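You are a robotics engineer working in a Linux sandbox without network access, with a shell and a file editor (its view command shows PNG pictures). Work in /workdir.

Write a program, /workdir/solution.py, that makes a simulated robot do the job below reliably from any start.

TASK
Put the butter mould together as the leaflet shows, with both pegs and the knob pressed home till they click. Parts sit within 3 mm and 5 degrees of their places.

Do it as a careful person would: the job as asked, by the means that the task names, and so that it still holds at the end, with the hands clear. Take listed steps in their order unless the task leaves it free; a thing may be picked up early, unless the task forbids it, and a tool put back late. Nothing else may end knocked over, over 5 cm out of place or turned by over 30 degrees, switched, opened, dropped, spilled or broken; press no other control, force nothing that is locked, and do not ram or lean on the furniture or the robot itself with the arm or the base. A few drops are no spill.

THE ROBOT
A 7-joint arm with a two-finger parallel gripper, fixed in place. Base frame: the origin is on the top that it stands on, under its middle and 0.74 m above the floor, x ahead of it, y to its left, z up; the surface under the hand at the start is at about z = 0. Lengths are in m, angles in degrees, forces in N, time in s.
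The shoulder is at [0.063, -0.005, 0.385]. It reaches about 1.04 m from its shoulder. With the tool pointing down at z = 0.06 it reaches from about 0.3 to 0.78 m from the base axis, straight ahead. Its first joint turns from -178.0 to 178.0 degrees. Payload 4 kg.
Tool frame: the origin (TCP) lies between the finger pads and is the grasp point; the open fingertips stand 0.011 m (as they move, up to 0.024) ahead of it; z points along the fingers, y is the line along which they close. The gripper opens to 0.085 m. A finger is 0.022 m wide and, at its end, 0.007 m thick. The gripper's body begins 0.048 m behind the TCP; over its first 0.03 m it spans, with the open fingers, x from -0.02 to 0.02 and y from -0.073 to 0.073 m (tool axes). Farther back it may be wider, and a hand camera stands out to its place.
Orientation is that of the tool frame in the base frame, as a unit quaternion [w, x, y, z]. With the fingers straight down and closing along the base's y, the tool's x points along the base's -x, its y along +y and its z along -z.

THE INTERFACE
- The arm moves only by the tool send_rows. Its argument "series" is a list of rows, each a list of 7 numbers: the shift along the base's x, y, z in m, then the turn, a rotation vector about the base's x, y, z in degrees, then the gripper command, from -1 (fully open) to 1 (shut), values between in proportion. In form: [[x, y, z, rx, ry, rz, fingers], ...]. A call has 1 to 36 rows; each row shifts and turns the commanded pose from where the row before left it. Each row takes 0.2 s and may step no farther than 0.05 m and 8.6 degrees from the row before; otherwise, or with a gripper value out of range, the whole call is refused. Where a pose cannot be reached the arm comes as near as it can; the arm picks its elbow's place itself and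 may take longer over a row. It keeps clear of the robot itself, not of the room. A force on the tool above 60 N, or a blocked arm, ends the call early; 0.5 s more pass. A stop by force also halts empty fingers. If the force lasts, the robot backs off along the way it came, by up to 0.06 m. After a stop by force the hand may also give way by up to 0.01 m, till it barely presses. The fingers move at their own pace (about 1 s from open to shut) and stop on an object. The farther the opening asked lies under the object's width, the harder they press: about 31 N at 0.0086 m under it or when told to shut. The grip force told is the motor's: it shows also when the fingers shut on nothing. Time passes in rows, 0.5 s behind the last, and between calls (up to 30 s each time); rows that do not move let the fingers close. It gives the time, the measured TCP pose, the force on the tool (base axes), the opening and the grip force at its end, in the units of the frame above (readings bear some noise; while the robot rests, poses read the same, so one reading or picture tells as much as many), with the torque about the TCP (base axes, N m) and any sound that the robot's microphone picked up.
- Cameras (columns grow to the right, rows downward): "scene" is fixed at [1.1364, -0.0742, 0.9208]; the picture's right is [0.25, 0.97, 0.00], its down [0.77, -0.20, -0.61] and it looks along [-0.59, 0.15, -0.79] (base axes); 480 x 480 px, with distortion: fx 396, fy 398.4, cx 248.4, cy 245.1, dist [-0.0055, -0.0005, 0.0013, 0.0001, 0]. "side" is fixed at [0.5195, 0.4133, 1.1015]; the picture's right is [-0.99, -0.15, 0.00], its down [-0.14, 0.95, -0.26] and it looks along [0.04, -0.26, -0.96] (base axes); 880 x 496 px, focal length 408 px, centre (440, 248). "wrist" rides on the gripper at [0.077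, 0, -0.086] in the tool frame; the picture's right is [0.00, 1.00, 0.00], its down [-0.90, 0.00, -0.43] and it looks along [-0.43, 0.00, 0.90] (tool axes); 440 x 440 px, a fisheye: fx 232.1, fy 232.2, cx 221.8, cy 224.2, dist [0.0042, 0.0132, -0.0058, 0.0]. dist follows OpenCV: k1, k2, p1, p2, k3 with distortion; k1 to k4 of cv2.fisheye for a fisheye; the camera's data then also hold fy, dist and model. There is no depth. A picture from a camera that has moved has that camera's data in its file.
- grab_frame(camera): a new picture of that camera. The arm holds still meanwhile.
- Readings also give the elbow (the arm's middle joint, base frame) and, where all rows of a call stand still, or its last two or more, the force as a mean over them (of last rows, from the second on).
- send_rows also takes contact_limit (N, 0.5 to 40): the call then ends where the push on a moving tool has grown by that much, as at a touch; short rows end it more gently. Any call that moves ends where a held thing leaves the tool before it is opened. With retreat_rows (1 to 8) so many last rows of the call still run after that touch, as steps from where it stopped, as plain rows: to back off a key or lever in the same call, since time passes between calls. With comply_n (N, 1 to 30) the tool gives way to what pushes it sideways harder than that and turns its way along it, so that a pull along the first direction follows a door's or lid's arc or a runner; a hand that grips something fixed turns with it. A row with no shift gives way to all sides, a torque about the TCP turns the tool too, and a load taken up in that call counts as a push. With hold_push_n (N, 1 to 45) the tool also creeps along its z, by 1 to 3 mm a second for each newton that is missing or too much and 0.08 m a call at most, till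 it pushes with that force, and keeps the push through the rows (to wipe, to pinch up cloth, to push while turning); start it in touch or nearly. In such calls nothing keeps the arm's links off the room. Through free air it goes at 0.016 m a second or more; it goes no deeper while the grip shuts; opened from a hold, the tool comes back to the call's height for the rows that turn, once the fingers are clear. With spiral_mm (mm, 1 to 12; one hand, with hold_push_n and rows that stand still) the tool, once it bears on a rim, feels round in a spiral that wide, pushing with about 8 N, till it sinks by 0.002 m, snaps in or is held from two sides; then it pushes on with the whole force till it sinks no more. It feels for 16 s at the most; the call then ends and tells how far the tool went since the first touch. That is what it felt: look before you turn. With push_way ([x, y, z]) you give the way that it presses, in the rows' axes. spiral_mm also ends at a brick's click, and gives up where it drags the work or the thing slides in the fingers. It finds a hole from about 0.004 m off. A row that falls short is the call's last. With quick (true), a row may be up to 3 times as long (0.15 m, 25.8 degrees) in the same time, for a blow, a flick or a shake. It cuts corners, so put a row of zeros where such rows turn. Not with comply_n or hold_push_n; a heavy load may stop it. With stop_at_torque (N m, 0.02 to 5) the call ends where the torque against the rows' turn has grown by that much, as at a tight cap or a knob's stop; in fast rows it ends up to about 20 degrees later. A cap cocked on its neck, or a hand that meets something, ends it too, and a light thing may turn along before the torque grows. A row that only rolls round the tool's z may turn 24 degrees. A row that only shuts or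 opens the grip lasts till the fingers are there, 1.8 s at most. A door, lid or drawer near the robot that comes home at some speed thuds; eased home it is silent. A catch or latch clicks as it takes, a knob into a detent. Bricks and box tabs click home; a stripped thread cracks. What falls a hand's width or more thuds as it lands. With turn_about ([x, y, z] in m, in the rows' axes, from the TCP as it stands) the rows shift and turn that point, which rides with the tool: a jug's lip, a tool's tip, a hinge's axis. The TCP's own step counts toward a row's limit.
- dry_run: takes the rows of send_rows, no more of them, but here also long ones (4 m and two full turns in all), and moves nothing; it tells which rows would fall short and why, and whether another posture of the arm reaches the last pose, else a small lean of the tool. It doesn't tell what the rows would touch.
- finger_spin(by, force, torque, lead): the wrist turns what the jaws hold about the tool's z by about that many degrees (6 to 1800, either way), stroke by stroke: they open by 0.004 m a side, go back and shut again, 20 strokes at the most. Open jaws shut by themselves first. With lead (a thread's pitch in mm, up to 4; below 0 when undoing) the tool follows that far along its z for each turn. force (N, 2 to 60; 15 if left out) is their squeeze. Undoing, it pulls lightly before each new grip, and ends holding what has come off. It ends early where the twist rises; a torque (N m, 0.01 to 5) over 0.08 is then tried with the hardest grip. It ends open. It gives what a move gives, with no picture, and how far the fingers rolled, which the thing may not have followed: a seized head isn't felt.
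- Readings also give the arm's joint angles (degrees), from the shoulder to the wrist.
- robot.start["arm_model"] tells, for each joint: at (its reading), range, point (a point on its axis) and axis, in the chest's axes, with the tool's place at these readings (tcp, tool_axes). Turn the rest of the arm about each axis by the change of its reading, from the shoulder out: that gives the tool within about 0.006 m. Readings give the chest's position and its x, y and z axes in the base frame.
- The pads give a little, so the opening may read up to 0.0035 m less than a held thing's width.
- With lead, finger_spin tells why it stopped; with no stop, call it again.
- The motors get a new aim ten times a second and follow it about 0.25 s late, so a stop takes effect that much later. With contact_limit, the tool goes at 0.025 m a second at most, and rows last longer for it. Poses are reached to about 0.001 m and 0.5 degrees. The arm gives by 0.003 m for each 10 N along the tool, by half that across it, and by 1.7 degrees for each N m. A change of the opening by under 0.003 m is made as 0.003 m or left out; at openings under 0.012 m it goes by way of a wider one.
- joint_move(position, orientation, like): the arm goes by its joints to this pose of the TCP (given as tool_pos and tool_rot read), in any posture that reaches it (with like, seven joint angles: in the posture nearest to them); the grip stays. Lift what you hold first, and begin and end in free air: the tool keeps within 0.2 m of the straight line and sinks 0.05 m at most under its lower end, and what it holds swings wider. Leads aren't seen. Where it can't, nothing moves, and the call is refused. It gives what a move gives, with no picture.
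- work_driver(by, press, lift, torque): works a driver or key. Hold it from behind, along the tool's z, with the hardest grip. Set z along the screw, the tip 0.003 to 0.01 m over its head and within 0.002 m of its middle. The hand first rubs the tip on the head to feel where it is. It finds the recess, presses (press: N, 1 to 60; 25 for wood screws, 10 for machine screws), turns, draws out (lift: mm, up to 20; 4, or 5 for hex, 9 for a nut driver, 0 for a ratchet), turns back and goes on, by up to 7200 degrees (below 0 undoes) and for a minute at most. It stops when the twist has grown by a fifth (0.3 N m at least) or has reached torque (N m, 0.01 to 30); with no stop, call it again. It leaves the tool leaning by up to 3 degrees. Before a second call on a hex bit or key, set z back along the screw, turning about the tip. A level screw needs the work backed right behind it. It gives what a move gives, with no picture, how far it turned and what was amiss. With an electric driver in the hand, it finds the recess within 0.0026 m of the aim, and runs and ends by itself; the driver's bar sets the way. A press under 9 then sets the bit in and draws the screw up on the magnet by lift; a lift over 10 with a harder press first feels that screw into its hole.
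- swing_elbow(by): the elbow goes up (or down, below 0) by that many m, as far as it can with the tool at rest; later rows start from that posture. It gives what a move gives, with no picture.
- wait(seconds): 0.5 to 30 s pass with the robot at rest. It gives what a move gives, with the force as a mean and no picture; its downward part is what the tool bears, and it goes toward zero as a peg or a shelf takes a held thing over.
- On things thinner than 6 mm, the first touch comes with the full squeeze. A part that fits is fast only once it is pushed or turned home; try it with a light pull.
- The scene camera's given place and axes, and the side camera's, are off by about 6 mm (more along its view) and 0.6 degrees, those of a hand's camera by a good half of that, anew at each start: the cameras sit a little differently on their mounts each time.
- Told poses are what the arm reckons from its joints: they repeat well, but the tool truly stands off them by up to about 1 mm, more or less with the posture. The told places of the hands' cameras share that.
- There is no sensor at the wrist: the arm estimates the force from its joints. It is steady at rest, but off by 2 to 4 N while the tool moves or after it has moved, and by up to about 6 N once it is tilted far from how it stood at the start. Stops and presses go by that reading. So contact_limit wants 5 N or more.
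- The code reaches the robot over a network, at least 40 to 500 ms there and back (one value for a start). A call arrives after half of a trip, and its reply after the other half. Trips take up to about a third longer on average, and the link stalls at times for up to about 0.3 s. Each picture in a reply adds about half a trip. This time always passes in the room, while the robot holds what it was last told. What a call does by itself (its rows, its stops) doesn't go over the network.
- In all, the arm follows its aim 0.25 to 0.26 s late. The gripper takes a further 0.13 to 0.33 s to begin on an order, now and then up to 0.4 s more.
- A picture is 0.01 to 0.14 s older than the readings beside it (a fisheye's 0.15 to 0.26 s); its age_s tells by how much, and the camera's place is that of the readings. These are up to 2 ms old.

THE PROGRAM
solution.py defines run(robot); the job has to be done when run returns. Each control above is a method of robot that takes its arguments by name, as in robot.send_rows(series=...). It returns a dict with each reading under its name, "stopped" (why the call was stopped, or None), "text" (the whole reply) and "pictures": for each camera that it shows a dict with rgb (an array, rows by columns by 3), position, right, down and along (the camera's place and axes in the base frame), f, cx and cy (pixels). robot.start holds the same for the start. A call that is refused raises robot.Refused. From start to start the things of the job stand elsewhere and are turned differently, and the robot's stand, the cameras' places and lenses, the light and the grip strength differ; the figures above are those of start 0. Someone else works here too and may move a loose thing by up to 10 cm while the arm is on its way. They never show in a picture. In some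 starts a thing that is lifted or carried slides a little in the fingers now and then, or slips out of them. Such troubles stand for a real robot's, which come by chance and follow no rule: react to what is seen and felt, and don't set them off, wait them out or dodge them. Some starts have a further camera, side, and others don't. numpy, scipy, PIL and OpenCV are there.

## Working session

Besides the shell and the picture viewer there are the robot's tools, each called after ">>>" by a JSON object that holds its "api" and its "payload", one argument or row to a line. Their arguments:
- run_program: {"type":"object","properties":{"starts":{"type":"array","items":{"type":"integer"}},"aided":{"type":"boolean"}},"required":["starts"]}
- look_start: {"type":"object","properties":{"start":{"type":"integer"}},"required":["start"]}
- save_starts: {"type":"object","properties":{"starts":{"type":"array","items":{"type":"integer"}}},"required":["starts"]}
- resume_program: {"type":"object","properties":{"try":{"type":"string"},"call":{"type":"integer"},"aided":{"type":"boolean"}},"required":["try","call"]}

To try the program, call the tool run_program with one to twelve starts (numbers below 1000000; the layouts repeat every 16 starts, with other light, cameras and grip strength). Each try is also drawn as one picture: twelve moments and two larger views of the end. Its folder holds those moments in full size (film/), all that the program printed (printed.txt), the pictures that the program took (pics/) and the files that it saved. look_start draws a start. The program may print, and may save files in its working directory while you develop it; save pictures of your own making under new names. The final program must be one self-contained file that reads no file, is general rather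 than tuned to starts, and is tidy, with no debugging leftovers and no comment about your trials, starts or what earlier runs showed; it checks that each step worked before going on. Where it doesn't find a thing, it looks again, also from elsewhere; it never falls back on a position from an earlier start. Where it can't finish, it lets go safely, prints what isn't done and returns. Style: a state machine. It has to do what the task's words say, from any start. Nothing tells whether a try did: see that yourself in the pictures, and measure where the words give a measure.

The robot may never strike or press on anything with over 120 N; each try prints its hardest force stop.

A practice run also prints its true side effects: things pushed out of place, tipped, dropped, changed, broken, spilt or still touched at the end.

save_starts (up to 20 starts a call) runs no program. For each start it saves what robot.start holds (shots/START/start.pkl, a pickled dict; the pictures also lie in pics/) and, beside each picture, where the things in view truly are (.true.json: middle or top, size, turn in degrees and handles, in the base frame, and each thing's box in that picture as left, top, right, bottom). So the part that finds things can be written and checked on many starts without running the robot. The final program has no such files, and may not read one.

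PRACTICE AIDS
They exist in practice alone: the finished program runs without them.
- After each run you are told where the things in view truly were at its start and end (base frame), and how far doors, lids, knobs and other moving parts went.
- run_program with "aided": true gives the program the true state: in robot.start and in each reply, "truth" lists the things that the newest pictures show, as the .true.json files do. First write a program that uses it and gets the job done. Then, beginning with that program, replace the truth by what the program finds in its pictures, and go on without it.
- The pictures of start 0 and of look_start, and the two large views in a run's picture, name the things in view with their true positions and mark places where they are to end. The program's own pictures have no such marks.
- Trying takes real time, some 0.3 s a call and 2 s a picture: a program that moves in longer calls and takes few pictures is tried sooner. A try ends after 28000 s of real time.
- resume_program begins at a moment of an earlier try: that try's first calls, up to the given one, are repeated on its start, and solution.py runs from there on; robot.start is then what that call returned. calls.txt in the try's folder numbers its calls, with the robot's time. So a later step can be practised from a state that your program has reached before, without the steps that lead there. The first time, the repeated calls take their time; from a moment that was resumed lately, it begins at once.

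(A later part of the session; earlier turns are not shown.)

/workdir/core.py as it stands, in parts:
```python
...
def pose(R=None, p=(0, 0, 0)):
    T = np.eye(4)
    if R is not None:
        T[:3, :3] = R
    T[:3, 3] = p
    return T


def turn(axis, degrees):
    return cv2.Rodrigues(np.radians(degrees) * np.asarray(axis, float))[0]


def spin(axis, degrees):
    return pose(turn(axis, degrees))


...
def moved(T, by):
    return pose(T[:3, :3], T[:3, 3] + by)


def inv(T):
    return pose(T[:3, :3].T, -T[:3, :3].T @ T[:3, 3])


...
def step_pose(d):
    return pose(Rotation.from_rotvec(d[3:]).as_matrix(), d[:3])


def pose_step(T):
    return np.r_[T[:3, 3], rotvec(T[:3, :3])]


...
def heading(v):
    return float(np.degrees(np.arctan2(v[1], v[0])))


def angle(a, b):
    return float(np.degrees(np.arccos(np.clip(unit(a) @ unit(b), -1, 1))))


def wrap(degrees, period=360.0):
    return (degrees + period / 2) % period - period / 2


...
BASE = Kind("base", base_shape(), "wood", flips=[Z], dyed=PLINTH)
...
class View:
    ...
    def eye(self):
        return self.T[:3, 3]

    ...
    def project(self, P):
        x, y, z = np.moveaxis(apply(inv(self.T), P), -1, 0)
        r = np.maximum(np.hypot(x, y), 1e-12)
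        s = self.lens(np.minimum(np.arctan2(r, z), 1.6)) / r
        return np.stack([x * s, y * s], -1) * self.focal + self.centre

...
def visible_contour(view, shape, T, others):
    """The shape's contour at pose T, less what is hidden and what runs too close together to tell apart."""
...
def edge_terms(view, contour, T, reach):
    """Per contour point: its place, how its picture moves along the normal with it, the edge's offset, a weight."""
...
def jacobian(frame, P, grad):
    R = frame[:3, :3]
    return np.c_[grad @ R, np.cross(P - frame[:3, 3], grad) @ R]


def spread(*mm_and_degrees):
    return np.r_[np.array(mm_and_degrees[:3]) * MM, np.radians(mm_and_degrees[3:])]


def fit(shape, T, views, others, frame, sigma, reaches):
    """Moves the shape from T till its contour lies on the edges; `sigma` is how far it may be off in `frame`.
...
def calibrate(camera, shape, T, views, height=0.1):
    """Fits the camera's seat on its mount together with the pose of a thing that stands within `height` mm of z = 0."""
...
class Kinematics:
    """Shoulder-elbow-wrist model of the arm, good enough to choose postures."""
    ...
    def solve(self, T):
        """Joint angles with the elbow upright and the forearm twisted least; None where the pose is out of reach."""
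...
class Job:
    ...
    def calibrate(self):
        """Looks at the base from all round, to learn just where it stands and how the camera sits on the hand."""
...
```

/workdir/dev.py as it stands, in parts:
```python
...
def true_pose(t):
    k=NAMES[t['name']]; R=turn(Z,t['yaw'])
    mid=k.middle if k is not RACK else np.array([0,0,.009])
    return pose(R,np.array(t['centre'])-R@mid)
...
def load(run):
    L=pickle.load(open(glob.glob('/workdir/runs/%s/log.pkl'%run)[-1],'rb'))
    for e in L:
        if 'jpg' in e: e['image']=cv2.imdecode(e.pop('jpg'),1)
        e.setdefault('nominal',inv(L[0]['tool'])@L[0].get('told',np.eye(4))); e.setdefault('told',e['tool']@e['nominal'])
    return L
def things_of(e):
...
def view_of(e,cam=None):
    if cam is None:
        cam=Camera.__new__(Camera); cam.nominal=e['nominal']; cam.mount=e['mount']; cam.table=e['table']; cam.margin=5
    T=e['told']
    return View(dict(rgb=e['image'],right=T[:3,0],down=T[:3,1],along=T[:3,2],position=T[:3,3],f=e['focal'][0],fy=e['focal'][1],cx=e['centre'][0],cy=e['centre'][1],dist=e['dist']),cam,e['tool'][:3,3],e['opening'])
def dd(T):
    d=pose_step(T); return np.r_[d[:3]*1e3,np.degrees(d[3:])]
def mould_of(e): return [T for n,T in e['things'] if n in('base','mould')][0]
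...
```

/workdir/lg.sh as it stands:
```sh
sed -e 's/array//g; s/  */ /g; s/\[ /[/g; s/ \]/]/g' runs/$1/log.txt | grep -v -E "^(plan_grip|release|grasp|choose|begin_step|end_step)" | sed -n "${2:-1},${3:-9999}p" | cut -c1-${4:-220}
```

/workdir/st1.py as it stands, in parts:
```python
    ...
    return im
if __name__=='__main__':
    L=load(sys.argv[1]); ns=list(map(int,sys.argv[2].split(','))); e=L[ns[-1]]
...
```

```bash
cd /workdir && sh lg.sh 018_start36 1 9999 190 | grep -v -E "^(carry|lift|approach| send 1 | part| stance| cpu)" | cut -c1-190 | head -150
```

```text
survey t0.0 pic 0
calibrate t28.5 pic 7
 mount [0.57 2.83 -0.44 -0.05 0.33 -0.02] datum -0.36 missing []
locate carved block t100.3 pic 13
 track carved block 1.49 [385. 254. 18.] by [-0. 0. 1.] TRUE-est [0. 0.6 0.] tilt 0/0.0 yaw 130.0/130.3
assess carved block t111.0 pic 15
 in_place False 157.4 mm 84.7 deg TRUE-est [-82.9 133.2 -18.3] tilt 0/0.0 yaw 130.0/45.6
 plan 4.0 direct True w51 open 58 tilt 0 tcp [28. 0. 32.]
align carved block t141.1 pic 18
FORCED DROP align
 held TRUE-est [0.2 0.5 0.2] tilt 0/0.4 yaw 131.0/-49.4
recover carved block t144.5 pic 18
inspect carved block t150.2 pic 18
 recog 1.44 spot [468. 122. 55.] 6 views (([465., 116., 42.]), 'on mould', ([-7., -2., 42.]), 'up', ([-0., 0., 1.])) TRUE-est [-0.6 0.4 0.2] tilt 0/0.2 yaw 56.0/-124.2
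assess carved block t167.6 pic 24
 in_place False 9.0 mm 10.3 deg TRUE-est [-3.5 -5.8 6.] tilt 0/0.0 yaw 56.0/45.6
 plan 1.4 direct True w51 open 61 tilt 0 tcp [-0. 0. 28.]
align carved block t204.2 pic 27
 held TRUE-est [0.5 0.2 0.3] tilt 0/0.2 yaw 45.0/45.3
insert carved block t209.8 pic 30
 lowered [0. 0.] to 3.0: 2.8
 at [-0.3 0.3 2.8 -0.2 0.5 -0.1]
check carved block t217.8 pic 30
 in_place True 0.3 mm 0.2 deg TRUE-est [0.4 0.2 -0.1] tilt 0/0.0 yaw 45.0/45.6
locate long side t217.8 pic 31
 track long side 1.48 [650. -141. 40.] by [-0. 1. 1.] TRUE-est [0.6 0.1 -0.] tilt 0/0.0 yaw 132.0/132.0
assess long side t226.2 pic 33
 in_place False 289.4 mm 86.4 deg TRUE-est [200.5 -204.4 -18.2] tilt 0/0.0 yaw 132.0/45.6
 board slotted board [1.67 -1.65 -0.23]
 plan 0.2 direct True w12 open 22 tilt 0 tcp [-0. 0. 63.]
align long side t251.6 pic 36
FORCED DROP low
 held TRUE-est [0.1 -0.1 -0.1] tilt 0/0.1 yaw 132.0/-48.1
recover long side t257.2 pic 36
inspect long side t262.6 pic 36
 recog 1.14 spot [491. 99. 55.] 6 views (([490., 99., 58.]), 'on mould', ([-0., -32., 58.]), 'up', ([0., -0., 1.])) TRUE-est [-0.2 -0.2 0.2] tilt 0/0.1 yaw -134.0/-134.3
assess long side t279.9 pic 42
 in_place True 0.3 mm 0.2 deg TRUE-est [-0.3 -0.5 0.1] tilt 0/0.0 yaw -134.0/45.6
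locate long side t279.9 pic 42
 track long side 1.49 [691. -105. 40.] by [-0. 0. 0.] TRUE-est [0.4 -0. 0.] tilt 0/0.0 yaw 132.0/131.9
assess long side t301.1 pic 44
 in_place False 350.7 mm 86.4 deg TRUE-est [45.4 -45.3 0.1] tilt 0/0.0 yaw -134.0/45.6
 board slotted board [1.93 0.91 0.49]
 plan 0.2 direct True w12 open 22 tilt 0 tcp [-0. 0. 63.]
 send 3 {} t320 z193.3 off [-0.3 -0.2 0.3] F [0.5 1.2 2.4] w0.0 STOP row 3: the held thing left the tool heard: thud
recover long side t320.2 pic 47
inspect long side t325.2 pic 47
 recog 1.60 spot [690. -106. 20.] 6 views (([691., -106., 40.]), 'on mould', ([-6., -319., 40.]), 'up', ([0., -0., 1.])) TRUE-est [0.2 0. 0.] tilt 0/0.0 yaw 132.0/132.1
assess long side t341.1 pic 53
 in_place False 351.6 mm 86.6 deg TRUE-est [45.4 -45.3 0.1] tilt 0/0.0 yaw -134.0/45.6
 plan 0.2 direct True w12 open 22 tilt 0 tcp [-0. 0. 63.]
align long side t378.1 pic 56
FORCED DROP align
 held TRUE-est [-0.1 0.5 1.3] tilt 0/0.2 yaw 132.0/-47.9
recover long side t381.7 pic 56
inspect long side t387.2 pic 56
 recog 1.36 spot [445. 144. 55.] 6 views (([405., 175., 23.]), 'on mould', ([-6., 81., 23.]), 'up', ([-0. , -0.81, -0.59])) TRUE-est [0.5 0.3 -0.3] tilt 55/125.9 yaw -135.0/45.2
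assess long side t402.2 pic 62
 in_place False 60.6 mm 125.9 deg TRUE-est [-38.5 30.8 -35.2] tilt 55/0.0 yaw -135.0/45.6
make_room long side t402.2 pic 62
locate long side t402.2 pic 62
 track long side 0.63 [405. 175. 23.] by [0. 0. 0.] TRUE-est [0.5 0.3 -0.3] tilt 55/125.9 yaw -135.0/45.2
inspect long side t430.9 pic 64
 recog 1.09 spot [405. 175. 55.] 6 views (([406., 175., 24.]), 'on mould', ([-5., 81., 23.]), 'up', ([-0.01, -0.81, -0.59])) TRUE-est [0.3 0.3 -0.5] tilt 55/126.2 yaw -135.0/45.3
assess long side t451.4 pic 70
 in_place False 60.5 mm 126.2 deg TRUE-est [-38.7 30.9 -35.2] tilt 55/0.0 yaw -135.0/45.6
make_room long side t451.4 pic 70
locate yoke t451.4 pic 70
 track yoke 1.59 [245. 225. 22.] by [0. 0. 0.] TRUE-est [-0.3 -0.6 -0.] tilt 0/0.0 yaw 135.0/135.0
assess yoke t482.7 pic 72
 track long side 0.32 [406. 175. 24.] by [0. 0. 0.] TRUE-est [0.3 0.3 -0.5] tilt 55/126.2 yaw -135.0/45.3
 plan 4.0 direct False w50 open 60 tilt 0 tcp [0. 0. -11.]
lay_down yoke t506.0 pic 75
 send 18 {'contact_limit': 6} t518 z26.8 off [-0. -0. 7.3] F [0.7 1.4 3.3] w50.0 STOP row 16: touch 
locate long side t522.9 pic 75
 track long side 0.84 [389. 193. 41.] by [-16. 18. 17.] TRUE-est [15.5 -18.2 -17.5] tilt 55/177.0 yaw -135.0/-135.0
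inspect long side t532.4 pic 77
 recog 1.45 spot [389. 193. 55.] 6 views (([406., 175., 24.]), 'on mould', ([-6., 81., 23.]), 'up', ([-0. , 0.81, 0.58])) TRUE-est [-0.9 0.4 -0.6] tilt 55/54.3 yaw -135.0/45.0
assess long side t553.5 pic 83
 in_place False 60.3 mm 54.3 deg TRUE-est [-39.9 30.8 -35.2] tilt 55/0.0 yaw -135.0/45.6
make_room long side t553.5 pic 83
SKIP
locate short end t553.5 pic 83
 track short end 1.57 [731. -69. 37.] by [-0. -0. 0.] TRUE-est [0.4 0.2 -0.] tilt 0/0.0 yaw 132.0/132.0
assess short end t586.0 pic 85
 in_place False 338.6 mm 3.6 deg TRUE-est [302.5 -150.8 -24.2] tilt 0/0.0 yaw 132.0/135.6
 board slotted board [-0.39 1.62 0.17]
 plan 2.2 direct True w12 open 22 tilt 0 tcp [-36. 0. 57.]
FORCED DROP mid
 send 5 {} t613 z209.3 off [-32.4 23.1 0.2] F [0.8 0.3 1.6] w18.1 
recover short end t612.8 pic 88
inspect short end t618.7 pic 88
 recog 1.91 spot [533. 74. 55.] 6 views (([567., -49., 11.]), 'on mould', ([-52., -191., 11.]), 'up', ([-0.1 , 0.99, 0.03])) TRUE-est [0.1 0.4 -0.1] tilt 88/88.3 yaw -71.0/109.6
inspect short end t635.5 pic 94
 board slotted board [-1.65 -1.4 -0.23]
 recog 1.69 spot [567. -49. 20.] 6 views (([567., -49., 11.]), 'on mould', ([-52., -190., 12.]), 'up', ([-0.08, 1. , 0.03])) TRUE-est [0.4 0.1 -0.4] tilt 88/88.5 yaw -71.0/109.5
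assess short end t677.2 pic 100
 in_place False 196.6 mm 92.5 deg TRUE-est [138.7 -130.6 -49.9] tilt 88/0.0 yaw -71.0/135.5
 plan 35.5 direct False w58 open 68 tilt 48 tcp [24. -13. 29.]
lay_down short end t727.9 pic 103
 send 18 {'contact_limit': 6} t746 z76.1 off [-0.4 0.5 3.9] F [0. 0.6 4.4] w58.1 STOP row 18: touch 
locate short end t751.3 pic 103
 track short end 1.58 [620. 71. 52.] by [0. 0. -1.] TRUE-est [-0.8 0.3 0.5] tilt 90/90.0 yaw -149.0/151.8
assess short end t761.1 pic 105
 in_place False 192.0 mm 111.9 deg TRUE-est [190.6 -10.8 -9.1] tilt 90/0.0 yaw -149.0/135.5
 plan 12.6 direct True w12 open 22 tilt 60 tcp [-9. 0. 61.]
align short end t796.0 pic 108
 held TRUE-est [-0. 0.4 -0.3] tilt 0/0.1 yaw -44.0/135.6
insert short end t801.7 pic 111
 send 6 {'contact_limit': 8} t812 z92.6 off [-0.2 0.1 2.7] F [0.3 1.3 6.] w11.9 STOP row 6: touch 
 lowered [0. 0.] to -3.0: -0.3
 at [0.1 -0. -0.3 -0. 0.1 0.]
check short end t818.0 pic 111
 in_place True 0.4 mm 0.4 deg TRUE-est [-0.2 0.2 -0.] tilt 0/0.0 yaw -44.0/135.6
locate short end t818.0 pic 112
 track short end 1.61 [771. -33. 37.] by [-0. 0. -0.] TRUE-est [0.2 0. 0.] tilt 0/0.0 yaw 132.0/131.9
assess short end t824.1 pic 114
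 in_place False 329.1 mm 3.6 deg TRUE-est [-78.6 -79.7 -0.] tilt 0/0.0 yaw -44.0/135.6
 board slotted board [1.83 1.21 0.09]
 plan 2.3 direct True w12 open 22 tilt 0 tcp [-36. 0. 57.]
align short end t849.1 pic 117
FORCED DROP align
 held TRUE-est [0. -0.4 -0.1] tilt 0/0.0 yaw 133.0/-47.5
recover short end t852.7 pic 117
inspect short end t858.3 pic 117
 recog 0.62 spot [507. 162. 55.] 6 views None [(([429., 81., 61.]), 0), (([476., 170., 61.]), 41)]
search short end t875.3 pic 123
inspect short end t924.6 pic 130
 board butter board [3.77 -0.65 0.57]
 recog 1.17 spot [393. 180. 55.] 6 views (([375., 150., 22.]), 'on mould', ([-44., 86., 21.]), 'up', ([0. , -0.84, -0.54])) TRUE-est [53.7 -69.4 39.4] tilt 0/122.4 yaw -44.0/45.5
assess short end t948.5 pic 136
 in_place False 138.0 mm 140.0 deg TRUE-est [-31. 8.2 -0.2] tilt 41/0.0 yaw 163.0/135.6
make_room short end t948.5 pic 136
locate short end t948.5 pic 136
 track short end 0.79 [375. 150. 22.] by [0. 0. 0.] TRUE-est [53.7 -69.4 39.4] tilt 0/122.4 yaw -44.0/45.5
inspect short end t984.2 pic 138
 recog 1.13 spot [375. 150. 55.] 6 views (([375., 150., 21.]), 'on mould', ([-45., 86., 21.]), 'up', ([0. , -0.85, -0.52])) TRUE-est [53.6 -68.8 39.6] tilt 0/121.6 yaw -44.0/45.4
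assess short end t1004.7 pic 144
 in_place False 137.9 mm 139.4 deg TRUE-est [-31. 8.4 -0.1] tilt 41/0.0 yaw 163.0/135.6
make_room short end t1004.7 pic 144
locate short end t1004.7 pic 144
 track short end 0.86 [375. 150. 22.] by [-0. 0. 0.] TRUE-est [53.7 -69. 39.4] tilt 0/121.7 yaw -44.0/45.5
inspect short end t1041.6 pic 146
 recog 1.12 spot [375. 150. 55.] 6 views (([376., 150., 21.]), 'on mould', ([-45., 86., 21.]), 'up', ([0.01, -0.86, -0.51])) TRUE-est [53.5 -68.8 39.9] tilt 0/120.8 yaw -44.0/45.2
assess short end t1062.2 pic 152
 in_place False 137.9 mm 138.6 deg TRUE-est [-31. 8.3 0.1] tilt 41/0.0 yaw 163.0/135.6
make_room short end t1062.2 pic 152
SKIP
locate plunger t1062.2 pic 152
 track plunger 1.59 [261. 332. 52.] by [-3. 1. -0.] TRUE-est [-0.1 0.7 0.5] tilt 0/0.0 yaw 136.0/135.7
```

```bash
cd /workdir && cat dev.py ov.py r1.py | head -120; python ov.py 018_start35 7 8 9 10 11 12
```

```text
import pickle,glob,re,numpy as np
def surveys():
    out={}
    for f in sorted(glob.glob('/workdir/runs/01[012]_start*/survey.pkl')):
        n=int(re.search(r'start(\d+)',f).group(1)); s,o=pickle.load(open(f,'rb'))
        tr=[]
        for t in [s['truth']]+[x[4] for x in o]:
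            for th in (t['things'] if isinstance(t,dict) else t or []):
                if not any(u['name']==th['name'] and np.linalg.norm(np.array(u['centre'])-th['centre'])<.005 for u in tr): tr.append(th)
        out[n%16]=(s,o,tr)
    return out
from core import *
NAMES={'butter mould base':BASE,'long side':LONG_SIDE,'short end':SHORT_END,'carved block':BLOCK,'plunger':PLUNGER,'yoke':YOKE,'stop collar':COLLAR,'yoke peg':PEG,'plunger knob':KNOB,'leaflet':LEAFLET,'slotted board':RACK,'butter board':BOARD}
def true_pose(t):
    k=NAMES[t['name']]; R=turn(Z,t['yaw'])
    mid=k.middle if k is not RACK else np.array([0,0,.009])
    return pose(R,np.array(t['centre'])-R@mid)
def draw(v,items,sc=3,colour=(0,0,255)):
    im=cv2.resize(np.clip(v.image[...,::-1],0,255).astype(np.uint8),None,fx=sc,fy=sc,interpolation=cv2.INTER_CUBIC)
    for th in items:
        if th.T is None: continue
        l,n=visible_contour(v,th.kind.shape,th.T,[o for o in items if o is not th and o.T is not None])
        for p in (v.project(apply(th.T,l))+.5)*sc-.5: cv2.circle(im,(int(p[0]*16),int(p[1]*16)),11,colour,-1,cv2.LINE_AA,4)
    return im
def survey_views(o,cam):
    V=[View(x[1],cam,x[2],x[3]) for x in o if x[0]!='scene']; cam.learn_colour(V); return V
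KINDS={k.name:k for k in (BASE,LONG_SIDE,SHORT_END,BLOCK,PLUNGER,YOKE,COLLAR,PEG,KNOB,LEAFLET,RACK,BOARD)}
def load(run):
    L=pickle.load(open(glob.glob('/workdir/runs/%s/log.pkl'%run)[-1],'rb'))
    for e in L:
        if 'jpg' in e: e['image']=cv2.imdecode(e.pop('jpg'),1)
        e.setdefault('nominal',inv(L[0]['tool'])@L[0].get('told',np.eye(4))); e.setdefault('told',e['tool']@e['nominal'])
    return L
def things_of(e):
    out=[]
    for n,T in e['things']:
        k=KINDS.get(n)
        if k is None:
            sh=copy.deepcopy(BASE.shape)
            for st in [STEPS[i] for i in e.get('built',range(e['placed']))]: sh.add(st.kind.shape,st.T)
            k=Kind('mould',sh,'wood',flips=[Z],dyed=PLINTH)
        out.append(Thing(k,T))
    return out
def view_of(e,cam=None):
    if cam is None:
        cam=Camera.__new__(Camera); cam.nominal=e['nominal']; cam.mount=e['mount']; cam.table=e['table']; cam.margin=5
    T=e['told']
    return View(dict(rgb=e['image'],right=T[:3,0],down=T[:3,1],along=T[:3,2],position=T[:3,3],f=e['focal'][0],fy=e['focal'][1],cx=e['centre'][0],cy=e['centre'][1],dist=e['dist']),cam,e['tool'][:3,3],e['opening'])
def dd(T):
    d=pose_step(T); return np.r_[d[:3]*1e3,np.degrees(d[3:])]
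def mould_of(e): return [T for n,T in e['things'] if n in('base','mould')][0]
np.set_printoptions(precision=2,suppress=True,linewidth=200)
def state_world(run,done):
    st=pickle.load(open('/workdir/runs/%s/state%02d.pkl'%(run,done),'rb')); w=World(); w.edges,w.rim=st['edges'],st['rim']
    w.mould.T,w.leaflet.T,w.boards[0].T,w.boards[1].T=st['fixed']
    for step in STEPS[:st['done']]: w.build_in([p for p in w.loose if p.kind is step.kind][0],step)
    w.loose=[Thing(KINDS[n],T) for n,T in st['loose']]
    return w,Kinematics(st['start'])
def world_of(e,drop=()):
    W=World(); W.edges,W.rim=e['edges'],e['rim']; th=things_of(e)
    W.loose=[t for t in th if t.kind.holds and t.kind.name not in drop]; W.boards=[t for t in th if t.kind in (BOARD,RACK)]
    W.mould=[t for t in th if t.kind.name in('base','mould')][0]; W.leaflet=([t for t in th if t.kind is LEAFLET]+[Thing(LEAFLET)])[0]
    return W
from dev import *
import sys,tools
L=load(sys.argv[1]); ims=[]
for n in sys.argv[2:]:
    e=L[int(n)]; v=view_of(e); im=draw(v,[t for t in things_of(e) if np.linalg.norm(t.middle-v.eye)<.6],3)[:960,120:1200]
    cv2.putText(im,'%s %s'%(n,e['state']),(5,40),0,1.3,(255,255,0),2); ims.append(cv2.resize(im,None,fx=(.5 if len(sys.argv)>6 else .7),fy=(.5 if len(sys.argv)>6 else .7),interpolation=cv2.INTER_AREA))
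tools.sheet(ims,min(len(ims),2 if len(ims)<=4 else 3),'/workdir/v/ov.jpg',1)
from dev import *
import time,sys,tools
L=load(sys.argv[1]); ns=list(map(int,sys.argv[2].split(','))); e=L[ns[-1]]; kind=KINDS[sys.argv[3]]
W=world_of(e,sys.argv[3:]); cam=view_of(e).camera; V=[view_of(L[n],cam) for n in ns]
t0=time.time(); R=Relief(V,W.mould.middle,0.17,W.gaps); print(time.time()-t0,len(R.strange))
t0=time.time(); ps=R.propose(kind,12); print(time.time()-t0)
for T in ps:
    U,s=fit(kind.shape,T,V,W.things(),frame_at(apply(T,kind.middle)),spread(3,3,2,2,2,3),(8,7,6,5,4,3,2.5))
    print('%.2f'%R.match(kind,T),dd(inv(W.mould.T)@T).round(1),'-> %.2f %.2f'%(s,R.match(kind,U)),dd(inv(W.mould.T)@U).round(1))
```

View /workdir/v/ov.jpg

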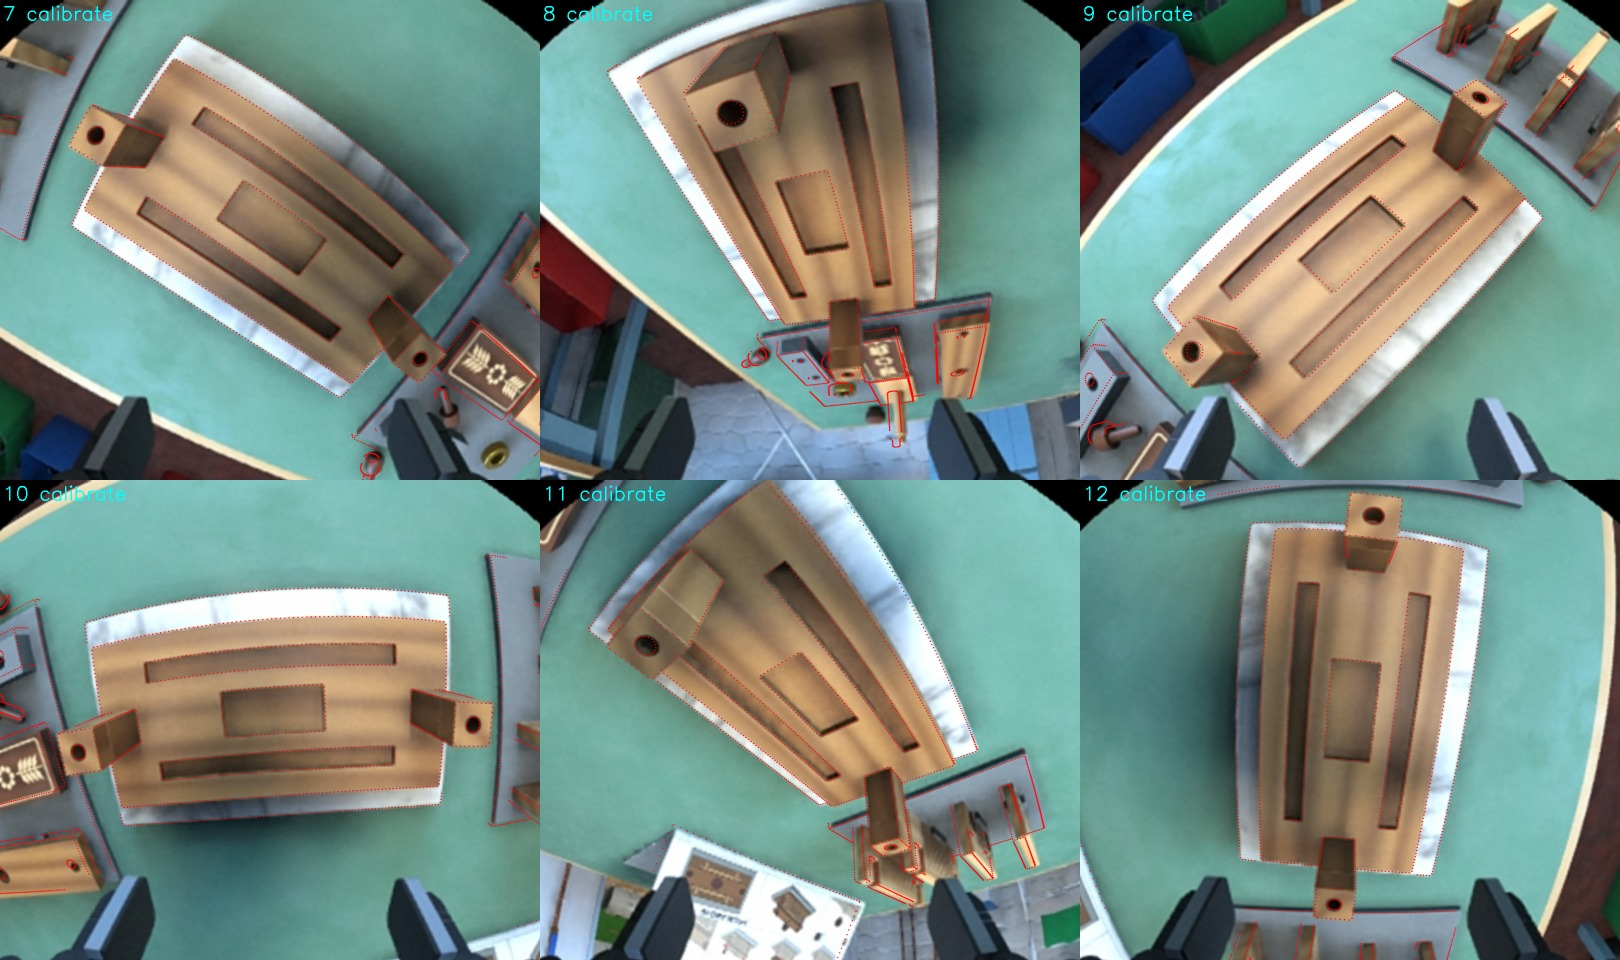

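```bash
cd /workdir && cat > c1.py <<'E'
from dev import *
import sys
L=load(sys.argv[1]); ns=[e['n'] for e in L if e['state']=='calibrate'][-6:]; e=L[ns[-1]]
cam=view_of(e).camera; V=[view_of(L[n],cam) for n in ns]
tr=[t for t in e['truth'] if t['name']=='butter mould base'][0]; print(tr['centre'],tr['yaw'])
print('survey mount',dd(L[0]['mount']),'base',dd(mould_of(L[0])))
T=mould_of(e); print('calib',dd(cam.mount),dd(T))
steady=spread(0.3,0.3,0.1,0.05,0.05,0.2)
def sup(T): return np.array([fit(BASE.shape,T,[v],[],T,steady,(3,3))[1] for v in V])
print(sup(T))
for k in range(4):
    T=calibrate(cam,BASE.shape,T,V,height=0.7); print(dd(cam.mount),dd(T),sup(T))
cam.mount=np.eye(4); T=true_pose(tr)
if angle(T[:3,0],mould_of(e)[:3,0])>90: T=T@spin(Z,180)
for k in range(3):
    T=calibrate(cam,BASE.shape,T,V,height=0.7); print(dd(cam.mount),dd(T),sup(T))
E
python c1.py 018_start35
```

```text
[0.539, 0.126, 0.045] 129.0
survey mount [ 0.78 -1.11  2.38  0.01 -0.21 -0.4 ] base [539.79 126.38   0.01  -0.    -0.01 129.4 ]
calib [-0.55 -0.67  2.84 -0.    0.61 -1.09] [539.28 125.2    0.    -0.05   0.11 130.41]
[0.82 0.61 0.56 0.83 0.7  0.79]
[-0.53 -0.66  2.84 -0.    0.61 -1.09] [539.28 125.2   -0.11  -0.05   0.1  130.41] [0.82 0.61 0.56 0.82 0.69 0.79]
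[-0.53 -0.66  2.84 -0.    0.61 -1.09] [539.28 125.2   -0.11  -0.05   0.1  130.41] [0.82 0.6  0.56 0.82 0.69 0.79]
[-0.53 -0.66  2.84 -0.    0.61 -1.09] [539.28 125.2   -0.11  -0.05   0.1  130.4 ] [0.82 0.61 0.56 0.82 0.69 0.79]
[-0.53 -0.66  2.84 -0.    0.61 -1.09] [539.28 125.2   -0.11  -0.05   0.1  130.41] [0.82 0.6  0.56 0.82 0.69 0.79]
[-0.53 -0.66  2.84 -0.    0.61 -1.09] [539.28 125.2   -0.11  -0.05   0.1  130.41] [0.82 0.6  0.56 0.82 0.69 0.79]
[-0.53 -0.66  2.84 -0.    0.61 -1.09] [539.28 125.2   -0.11  -0.05   0.1  130.41] [0.82 0.6  0.56 0.82 0.69 0.79]
[-0.53 -0.66  2.84 -0.    0.61 -1.09] [539.28 125.2   -0.11  -0.05   0.1  130.41] [0.82 0.6  0.56 0.82 0.69 0.79]
```

```bash
cd /workdir && cat > c2.py <<'E'
from dev import *
import sys
for run in sys.argv[1:]:
    L=load(run); ns=[e['n'] for e in L if e['state']=='calibrate'][-6:]; e=L[ns[-1]]
    cam=view_of(e).camera; V=[view_of(L[n],cam) for n in ns]
    T=mould_of(e); print(run,'calib',dd(cam.mount),dd(T))
    for v in V:
        U,s=fit(BASE.shape,T,[v],[],T,spread(5,5,5,2,2,2),(6,5,4,3,3,2.5,2.5))
        c=inv(v.T)@T@inv(U)@v.T
        t=inv(v.tool)@T@inv(U)@v.tool
        print('%.2f'%s,'base',dd(inv(T)@U),'cam',dd(c),'tool',dd(t))
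E
python c2.py 018_start35 018_start36 017_start32
```

```text
018_start35 calib [-0.55 -0.67  2.84 -0.    0.61 -1.09] [539.28 125.2    0.    -0.05   0.11 130.41]
0.80 base [-0.13  0.07  0.13  0.21 -0.2   0.03] cam [ 1.28 -0.15  0.11 -0.05 -0.27 -0.1 ] tool [ 0.03  0.83  0.09  0.29 -0.06  0.03]
0.77 base [ 0.45  0.04 -0.41 -0.19  0.14 -0.06] cam [-1.   -0.18 -0.71 -0.09  0.16  0.16] tool [ 0.33 -0.81 -0.68 -0.21 -0.08  0.08]
0.79 base [ 1.03 -0.19 -0.11  0.48  0.55 -0.22] cam [ 4.02 -0.78 -0.07 -0.04 -0.74 -0.16] tool [ 0.73  2.72  0.19  0.74 -0.06  0.17]
0.80 base [0.13 0.11 0.18 0.02 0.32 0.09] cam [ 1.52 -0.21  0.11 -0.01 -0.33 -0.06] tool [ 0.16  0.94  0.17  0.32 -0.01  0.09]
0.75 base [ 0.1  -0.91  0.85  0.02 -0.24 -0.03] cam [-1.25 -1.15  0.63 -0.19  0.1   0.12] tool [ 0.48 -1.14  0.81 -0.15 -0.19  0.06]
0.76 base [-0.23  0.06 -0.06 -0.19  0.19 -0.05] cam [ 0.76  0.66  0.13  0.21 -0.13 -0.12] tool [-0.34  0.59  0.11  0.17  0.21 -0.05]
018_start36 calib [ 0.57  2.83 -0.44 -0.05  0.33 -0.02] [467.58 121.81   0.    -0.01   0.02  45.56]
0.65 base [ 0.01 -0.18 -0.43  0.01  0.01 -0.02] cam [ 0.2   0.23 -0.36 -0.01 -0.   -0.03] tool [-0.06  0.22 -0.44  0.01 -0.01 -0.02]
0.72 base [-0.19  0.05 -0.33 -0.   -0.04 -0.02] cam [-0.38  0.33 -0.13  0.01  0.04  0.03] tool [-0.23 -0.33 -0.25 -0.04  0.01  0.01]
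0.67 base [-0.07  0.22 -0.31 -0.04  0.16  0.03] cam [ 0.74  0.16 -0.25  0.08 -0.16 -0.  ] tool [ 0.08  0.44 -0.2   0.14  0.08  0.06]
0.68 base [ 0.16 -0.12 -0.44 -0.03  0.12 -0.  ] cam [ 0.13  0.81 -0.16  0.12 -0.05 -0.03] tool [-0.49  0.06 -0.35  0.05  0.11 -0.  ]
0.75 base [-0.07 -0.16 -0.58  0.01  0.12 -0.12] cam [-0.66  0.69 -0.31  0.07  0.15  0.03] tool [-0.39 -0.38 -0.48 -0.15  0.07 -0.04]
0.68 base [ 0.06  0.01 -0.44 -0.06  0.04  0.01] cam [-0.23  0.45 -0.3   0.06  0.03  0.03] tool [-0.19 -0.18 -0.38 -0.04  0.06  0.01]
017_start32 calib [-1.93  0.29  7.33 -0.19  0.48 -0.13] [576.38 113.49   0.    -0.05  -0.   135.29]
0.78 base [ 0.11  0.03 -0.2  -0.01 -0.07  0.02] cam [ 0.16  0.22 -0.14  0.04 -0.07 -0.01] tool [-0.08  0.04 -0.17  0.06  0.04  0.02]
0.71 base [-0.18  0.06 -0.04  0.06  0.14 -0.11] cam [-0.25 -0.42 -0.11 -0.15  0.09 -0.05] tool [ 0.22 -0.05 -0.11 -0.06 -0.15 -0.08]
0.75 base [ 0.15 -0.15 -0.13 -0.05  0.   -0.  ] cam [ 0.06 -0.13 -0.17 -0.03  0.04  0.  ] tool [ 0.15  0.12 -0.14 -0.04 -0.03 -0.01]
0.79 base [-0.11  0.12 -0.21  0.04  0.    0.03] cam [-0.06  0.16 -0.18  0.04 -0.03  0.02] tool [-0.01 -0.12 -0.18  0.01  0.04  0.03]
0.69 base [-0.11 -0.24  0.08 -0.13  0.07  0.07] cam [ 0.37 -0.14  0.05 -0.03 -0.13 -0.09] tool [ 0.06  0.18  0.07  0.16 -0.03 -0.02]
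0.74 base [-0.02  0.04 -0.25 -0.01  0.15 -0.04] cam [ 0.1   0.67 -0.03  0.15  0.   -0.04] tool [-0.39  0.13 -0.13  0.02  0.15 -0.04]
```

```bash
cd /workdir && cat > c3.py <<'E'
from dev import *
import sys
run=sys.argv[1]
L=load(run); ns=[e['n'] for e in L if e['state']=='calibrate'][-6:]; e=L[ns[-1]]
print(e['focal'],e['centre'],e['dist'],dd(e['nominal']))
for n in ns: print([ (t['centre'],t['yaw']) for t in L[n]['truth'] if t['name']=='butter mould base'], dd(L[n]['tool']))
def cal(free,ns):
    cam=view_of(e).camera; V=[view_of(L[n],cam) for n in ns]; T=mould_of(e)
    sigma=np.r_[spread(30,30,.7,free.get('tilt',.05),free.get('tilt',.05),7),spread(5,5,5,.5,.5,.5),[free.get('f',1e-6)]*2,[free.get('c',1e-6)]*2,free.get('k',1e-9)]
    level=pose(turn(Z,heading(T[:3,0])),np.r_[T[:2,3],0]); x=np.zeros(5)
    f0,c0,d0=V[0].focal.copy(),V[0].centre.copy(),V[0].dist.copy()
    def setx(x):
        for v in V: v.focal=f0+x[:2]; v.centre=c0+x[2:4]; v.dist=d0+[x[4],0,0,0]
    for reach in (10,8,6,6,4,4,4,3,3,3,2.5,2.5,2.5):
        H=np.diag(sigma**-2.); g=-H@np.r_[pose_step(inv(level)@T),pose_step(cam.mount),x]; tot=[]
        for v in V:
            c=visible_contour(v,BASE.shape,T,[]); P,grad,off,w=edge_terms(v,c,T,reach); q=v.project(P); Jx=[]
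            for k in range(5):
                setx(x+1e-4*np.eye(5)[k]); Jx.append(((v.project(P)-q)*c[1]).sum(1)/1e-4)
            setx(x)
            J=np.c_[jacobian(T,P,grad),-jacobian(v.T,P,grad),np.array(Jx).T]; H=H+J.T@(J*w[:,None]); g=g+J.T@(w*off); tot.append(w.mean())
        d=np.linalg.solve(H,g); T=T@step_pose(d[:6]); cam.mount=cam.mount@step_pose(d[6:12]); x=x+d[12:]; setx(x)
    print(free,dd(cam.mount),dd(T),x.round(3),np.array(tot))
for free in ({},{'tilt':1},{'f':3},{'c':3},{'f':3,'c':3,'k':.02}): cal(free,ns)
cal({},ns+list(range(7)))
E
python c3.py 018_start35
```

```text
[232.1 232.2] [221.8 224.2] [ 0.    0.01 -0.01  0.  ] [ 76.53   0.03 -85.55 -19.9  -20.01  88.37]
[([0.539, 0.126, 0.045], 129.0)] [ 551.4   171.6   157.8   109.36 -142.9    -0.01]
[([0.539, 0.126, 0.045], 129.0)] [ 550.5   103.1   163.5  -131.32   83.94   41.43]
[([0.539, 0.126, 0.045], 129.0)] [442.9  135.2  118.2  172.27  -8.05  46.11]
[([0.539, 0.126, 0.045], 129.0)] [500.6   99.7  157.5  171.26  54.07  -0.2 ]
[([0.539, 0.126, 0.045], 129.0)] [537.9  152.3  163.8  102.17 110.75 -32.38]
[([0.539, 0.126, 0.045], 129.0)] [572.6   92.8  157.1   69.03 166.23   0.21]
{} [-0.66 -0.7   2.92  0.    0.73 -1.32] [539.29 125.18  -0.16  -0.04   0.12 130.67] [ 0. -0. -0.  0. -0.] [0.78 0.64 0.51 0.75 0.57 0.74]
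{'tilt': 1} [-0.69 -0.75  2.78 -0.03  0.74 -1.34] [539.25 125.2   -0.06  -0.08   0.22 130.69] [ 0. -0. -0. -0. -0.] [0.77 0.65 0.52 0.76 0.56 0.73]
{'f': 3} [-0.68 -0.56  2.14  0.02  0.73 -1.33] [539.24 125.24  -0.11  -0.06   0.13 130.67] [ 0.83  0.62 -0.   -0.   -0.  ] [0.76 0.67 0.51 0.75 0.56 0.73]
{'c': 3} [-0.82 -0.7   2.87 -0.    0.54 -1.32] [539.28 125.2   -0.12  -0.04   0.12 130.65] [ 0.   -0.   -0.89 -0.02 -0.  ] [0.77 0.65 0.51 0.75 0.56 0.73]
{'f': 3, 'c': 3, 'k': 0.02} [-0.79 -1.28  2.85  0.08  0.58 -1.24] [539.22 125.24  -0.31  -0.07   0.15 130.56] [ 0.77  0.88 -0.6  -0.81 -0.01] [0.76 0.7  0.5  0.76 0.58 0.74]
{} [ 1.48 -0.63  3.19  0.01 -0.21 -0.3 ] [539.4  125.13  -0.18  -0.04   0.05 129.32] [ 0. -0.  0. -0.  0.] [0.78 0.47 0.38 0.64 0.52 0.68 0.68 0.7  0.79 0.84 0.82 0.79 0.64]
```

```bash
cd /workdir && cat > c4.py <<'E'
from dev import *
import sys
run=sys.argv[1]
L=load(run); e=L[12]
cam=view_of(e).camera; ns=list(range(13)); V=[view_of(L[n],cam) for n in ns]
cam.mount=L[0]['mount'].copy(); T=mould_of(L[0]); T=calibrate(cam,BASE.shape,T,V,height=.7); print(dd(cam.mount),dd(T))
K=Kinematics(pickle.load(open('runs/%s/state00.pkl'%run,'rb'))['start'])
for n in ns+list(map(int,sys.argv[2:])):
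    v=view_of(L[n],cam); th=things_of(L[n]); m=[t for t in th if t.kind.name in('base','mould')][0]
    U,s=fit(m.kind.shape,T,[v],[t for t in th if t is not m and n>12],T,spread(5,5,5,2,2,2),(8,6,5,4,3,3,2.5,2.5))
    t=inv(v.tool)@T@inv(U)@v.tool; w=T@inv(U)
    print(n,'%.2f'%s,'base',dd(inv(T)@U),'tool',dd(t),'q',K.solve(v.tool).round(0))
E
python c4.py 018_start35 27 28 29 30 36 37 38 39 40 41; grep -n "" runs/018_start35/calls.txt | sed -n 15,48p | cut -c1-150
```

```text
[ 1.47 -0.63  3.15  0.01 -0.21 -0.3 ] [539.39 125.14  -0.14  -0.05   0.06 129.32]
0 0.67 base [ 1.15 -1.02 -1.39  0.32 -0.19  0.14] tool [-1.45  3.58  0.1   0.3   0.22  0.14] q [-45.  21.   0.  86.   0.  74.  -0.]
1 0.71 base [ 1.18 -0.66 -1.4   0.16 -0.26  0.  ] tool [-1.28  1.3  -1.97  0.03  0.3   0.  ] q [-25.  30.   0.  70.   0.  80.  -0.]
2 0.82 base [ 1.15 -0.4  -1.21 -0.36 -0.29 -0.07] tool [ 1.07 -1.83 -2.45 -0.46 -0.06 -0.06] q [-5. 37.  0. 65. -0. 79.  0.]
3 0.86 base [ 0.26 -0.   -0.26 -0.15 -0.08 -0.05] tool [ 0.72 -0.5  -0.34 -0.14 -0.11 -0.05] q [15. 23.  0. 92. -0. 65.  0.]
4 0.82 base [-0.78 -0.01 -0.73 -0.01  0.19 -0.04] tool [-0.12  0.38 -1.45  0.19 -0.   -0.04] q [ 40.  15.   0. 104.   0.  61.  -0.]
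5 0.79 base [-0.65 -0.31 -0.08 -0.19  0.04  0.05] tool [ 1.21 -0.07 -0.71  0.11 -0.16  0.05] q [ 62.  12.   0. 108.   0.  60.  -0.]
6 0.64 base [-0.22 -0.04  0.88 -0.1   0.33 -0.1 ] tool [-1.61  1.21 -2.17  0.31  0.16 -0.1 ] q [ 84.  15.   0. 105.  -0.  61.   0.]
7 0.80 base [-0.11 -0.08  0.01  0.02  0.15  0.04] tool [ 0.3  -0.21 -0.08 -0.11 -0.11  0.04] q [  19.   44.    0.   90.    0.   46. -124.]
8 0.77 base [ 0.93  0.35 -0.4   0.12  0.09 -0.08] tool [ 0.74 -0.34 -0.95  0.03 -0.12 -0.12] q [ -6.  54.   0.  80. -32.  69. -42.]
9 0.79 base [ 1.55 -0.57 -0.26 -0.13 -0.05  0.14] tool [ 0.88  1.02  0.09 -0.17 -0.06  0.06] q [ 33.  41.   0. 139. -38. -31.  -1.]
10 0.80 base [ 0.48  0.27  0.06  0.   -0.05  0.1 ] tool [ 0.29  0.24  0.06 -0.05  0.01  0.1 ] q [ 13.  38.   0. 104.   1.  38.  21.]
11 0.75 base [-0.14 -0.98  0.85 -0.19 -0.07 -0.06] tool [ 0.56 -0.57  0.74  0.07 -0.17 -0.12] q [36. 54.  0. 79. 32. 70. 42.]
12 0.76 base [-0.22  0.33 -0.18  0.25  0.23 -0.04] tool [-0.39 -0.36 -0.01 -0.27  0.21 -0.04] q [ 10.  44.   0.  90.  -0.  46. 125.]
27 0.60 base [ 0.23 -0.08  0.15  0.18 -0.17  0.01] tool [ 0.25 -0.52  0.18 -0.17 -0.17  0.05] q [ 27.  42.   0. 103.  26.  34.  81.]
28 0.58 base [-0.42  0.05  0.26  0.19  0.04 -0.06] tool [ 0.42 -0.27  0.14 -0.2   0.03 -0.01] q [ 27.  48.   0. 104.  32.  28.  75.]
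29 0.55 base [ 0.03 -0.59  0.53  0.14  0.06 -0.05] tool [ 0.04 -0.79  0.51 -0.15  0.05 -0.01] q [ 27.  50.   0. 104.  34.  27.  73.]
30 0.72 base [-0.39  0.06  0.35  0.17  0.12  0.01] tool [ 0.19 -0.31  0.2  -0.16  0.12  0.05] q [ 30.  43.   0. 104.  28.  33.  77.]
36 0.68 base [ 0.4  -0.47  0.67 -0.2   0.03  0.1 ] tool [ 0.29  0.36  0.68 -0.06 -0.19  0.1 ] q [ 26.  36.   0. 111.   4.  25. -13.]
37 0.59 base [-0.35  0.15  0.13 -0.14  0.05  0.04] tool [ 0.55 -0.39  0.05  0.   -0.15  0.04] q [22. 49.  0. 77. -1. 66. -6.]
38 0.65 base [-0.03  0.07  0.24 -0.17 -0.1  -0.13] tool [ 0.5  -0.66  0.15 -0.2  -0.12 -0.06] q [16. 57.  0. 58.  0. 85.  0.]
39 0.71 base [-0.26  0.55 -0.11 -0.07  0.08  0.02] tool [ 0.66 -0.33 -0.17  0.05 -0.1   0.01] q [ 9. 46.  0. 83.  1. 60.  6.]
40 0.68 base [ 0.86  0.7  -0.46  0.01 -0.38  0.11] tool [ 0.58 -0.49 -0.54 -0.36  0.16  0.04] q [  7.  35.   0. 115.  -6.  18.  14.]
41 0.70 base [ 1.01 -0.03 -0.09 -0.06 -0.11  0.12] tool [ 0.43  0.5   0.11 -0.16 -0.01  0.07] q [ 17.  33.   0. 128. -12.  -2.  11.]
15:15 23.1 s send_rows
16:16 23.2 s grab_frame
17:17 25.5 s send_rows
18:18 25.6 s grab_frame
19:19 27.9 s send_rows
20:20 27.9 s grab_frame
21:21 62.9 s joint_move
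22:22 65.1 s send_rows
23:23 65.2 s grab_frame
24:24 66.3 s send_rows
25:25 71.2 s joint_move
26:26 72.1 s send_rows
27:27 72.2 s grab_frame
28:28 73.5 s send_rows
29:29 78.9 s joint_move
30:30 80.5 s send_rows
31:31 80.6 s grab_frame
32:32 82.1 s send_rows
33:33 86.2 s joint_move
34:34 87.1 s send_rows
35:35 87.2 s grab_frame
36:36 88.3 s send_rows
37:37 90.7 s joint_move
38:38 91.7 s send_rows
39:39 91.8 s grab_frame
40:40 96.8 s joint_move
41:41 97.8 s send_rows
42:42 97.9 s grab_frame
43:43 105.3 s joint_move
44:44 106.5 s send_rows
45:45 106.6 s grab_frame
46:46 108.7 s send_rows
47:47 108.8 s grab_frame
48:48 113.5 s send_rows
```

```bash
cd /workdir && cat > c5.py <<'E'
from dev import *
import sys,glob,os
def calibrate2(camera, shape, T, views, height=0.1, mm=0.5, deg=0.08):
    sigma = np.r_[spread(30, 30, height, 0.05, 0.05, 7), spread(3, 3, 3, 0.35, 0.35, 0.35), np.tile(spread(mm, mm, mm, deg, deg, deg), len(views))]
    level = pose(turn(Z, heading(T[:3, 0])), np.r_[T[:2, 3], 0]); told=[v.tool for v in views]; views=[copy.copy(v) for v in views]
    errors=np.zeros((len(views),6))
    for reach in (10, 10, 8, 8, 6, 6, 4, 4, 3, 3, 2.5, 2.5):
        H = np.diag(sigma ** -2.0)
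        g = -H @ np.r_[pose_step(inv(level) @ T), pose_step(camera.mount), errors.ravel()]
        for k,view in enumerate(views):
            contour = visible_contour(view, shape, T, [])
            if len(contour[0]):
                P, grad, offset, weight = edge_terms(view, contour, T, reach)
                J = np.c_[jacobian(T, P, grad), -jacobian(view.T, P, grad), np.kron(np.eye(len(views))[k], -jacobian(view.tool,P,grad))]
                H, g = H + J.T @ (J * weight[:, None]), g + J.T @ (weight * offset)
        d = np.linalg.solve(H, g)
        T, camera.mount = T @ step_pose(d[:6]), camera.mount @ step_pose(d[6:12]); errors+=d[12:].reshape(-1,6)
        for v,t,e in zip(views,told,errors): v.tool=t@step_pose(e)
    return T,errors
if __name__=='__main__':
  for run in sys.argv[1:]:
    run=os.path.basename(run)
    try: L=load(run)
    except Exception: continue
    ns=[e['n'] for e in L if e['state']=='calibrate']
    if len(ns)!=6 or 'rim' not in L[0]: continue
    e=L[ns[-1]]; tr=[t for t in e['truth'] or [] if t['name']=='butter mould base']
    if not tr: continue
    tr=tr[0]; cam=view_of(e).camera; V=[view_of(L[n],cam) for n in range(13)]; T0=mould_of(e); m0=cam.mount.copy()
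    st=pickle.load(open('runs/%s/state00.pkl'%run,'rb')); dat=st['datum']
    al=[x for x in L if x['state']=='check'][::2]
    def rep(name,T,z=0):
        r=[]
        for x in al:
            v=view_of(x,cam); v.tool=moved(v.tool,(dat-z)*Z); m=[t for t in things_of(x) if t.kind.name in('base','mould')][0]
            U,s=fit(m.kind.shape,m.T,[v],[],m.T,spread(3,3,3,1,1,1),(6,5,4,3,3,2.5,2.5)); r.append(dd(U))
        r=np.array(r); 
        print(run[4:],name,dd(cam.mount),'err',((T[:2,3]-tr['centre'][:2])*1e3).round(1),'z%.2f'%(z*1e3),'yaw %.2f'%wrap(heading(T[:3,0])-tr['yaw'],180),'later z %.2f'%r[:,2].mean(),'tilt %.2f'%np.hypot(*np.array([[angle(step_pose(np.r_[0,0,0,np.radians(q[3:])])[:3,2],Z) for q in r]]).mean(1),0))
    rep('old',T0,dat)
    for name,vs in (('six',V[7:]),('all',V)):
        cam.mount=L[0]['mount'].copy(); T,err=calibrate2(cam,BASE.shape,mould_of(L[0]),vs,height=.7); rep(name,T,T[2,3])
E
ls runs | tail -32 | tr '\n' ' '; timeout 560 python c5.py runs/018* runs/017* runs/016*
```

```text
006_start15 008_start3 009_start3 010_start0 011_start17 011_start18 011_start19 011_start20 011_start21 011_start22 011_start23 011_start24 012_start25 012_start26 012_start27 012_start28 012_start29 012_start30 012_start31 013_start11 014_start11 015_start0 015_start1 015_start11 015_start15 016_start11 017_start32 017_start33 017_start34 017_start47 018_start35 018_start36 start35 old [-0.55 -0.67  2.84 -0.    0.61 -1.09] err [ 0.3 -0.8] z-0.11 yaw 1.41 later z 0.42 tilt 0.19
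start35 six [ 0.97 -1.06  2.85 -0.05 -0.03 -0.4 ] err [ 0.2 -0.4] z-0.06 yaw 0.50 later z 0.22 tilt 0.25
start35 all [ 1.2  -1.05  2.82 -0.04 -0.17 -0.32] err [ 0.3 -0.4] z-0.13 yaw 0.36 later z 0.30 tilt 0.28
start36 old [ 0.57  2.83 -0.44 -0.05  0.33 -0.02] err [-0.4 -0.2] z-0.36 yaw -0.44 later z 0.18 tilt 0.23
start36 six [ 0.72  3.08 -0.51 -0.01  0.23  0.14] err [-0.4 -0.2] z-0.24 yaw -0.64 later z 0.18 tilt 0.18
start36 all [ 0.63  3.   -0.46 -0.01  0.3  -0.  ] err [-0.3 -0.2] z-0.25 yaw -0.47 later z 0.11 tilt 0.18
start33 old [-0.74  1.96 -4.01 -0.14 -0.15  0.1 ] err [-0.1  0.2] z-0.06 yaw 0.08 later z 0.03 tilt 0.14
start33 six [-1.08  1.89 -3.98 -0.15 -0.01 -0.07] err [-0.   0.2] z-0.11 yaw 0.31 later z 0.04 tilt 0.13
start33 all [-0.91  1.95 -4.01 -0.14 -0.09  0.01] err [-0.1  0.2] z-0.14 yaw 0.20 later z 0.11 tilt 0.13
start47 old [-2.59  0.65  2.   -0.04  0.17 -0.01] err [0.6 0.2] z-0.62 yaw -0.01 later z -0.02 tilt 0.30
start47 six [-2.5   1.03  1.66 -0.01  0.09  0.12] err [0.6 0.2] z-0.18 yaw -0.19 later z -0.03 tilt 0.28
start47 all [-2.49  1.07  1.62 -0.05  0.16 -0.06] err [0.5 0.2] z-0.10 yaw 0.00 later z -0.02 tilt 0.28
```

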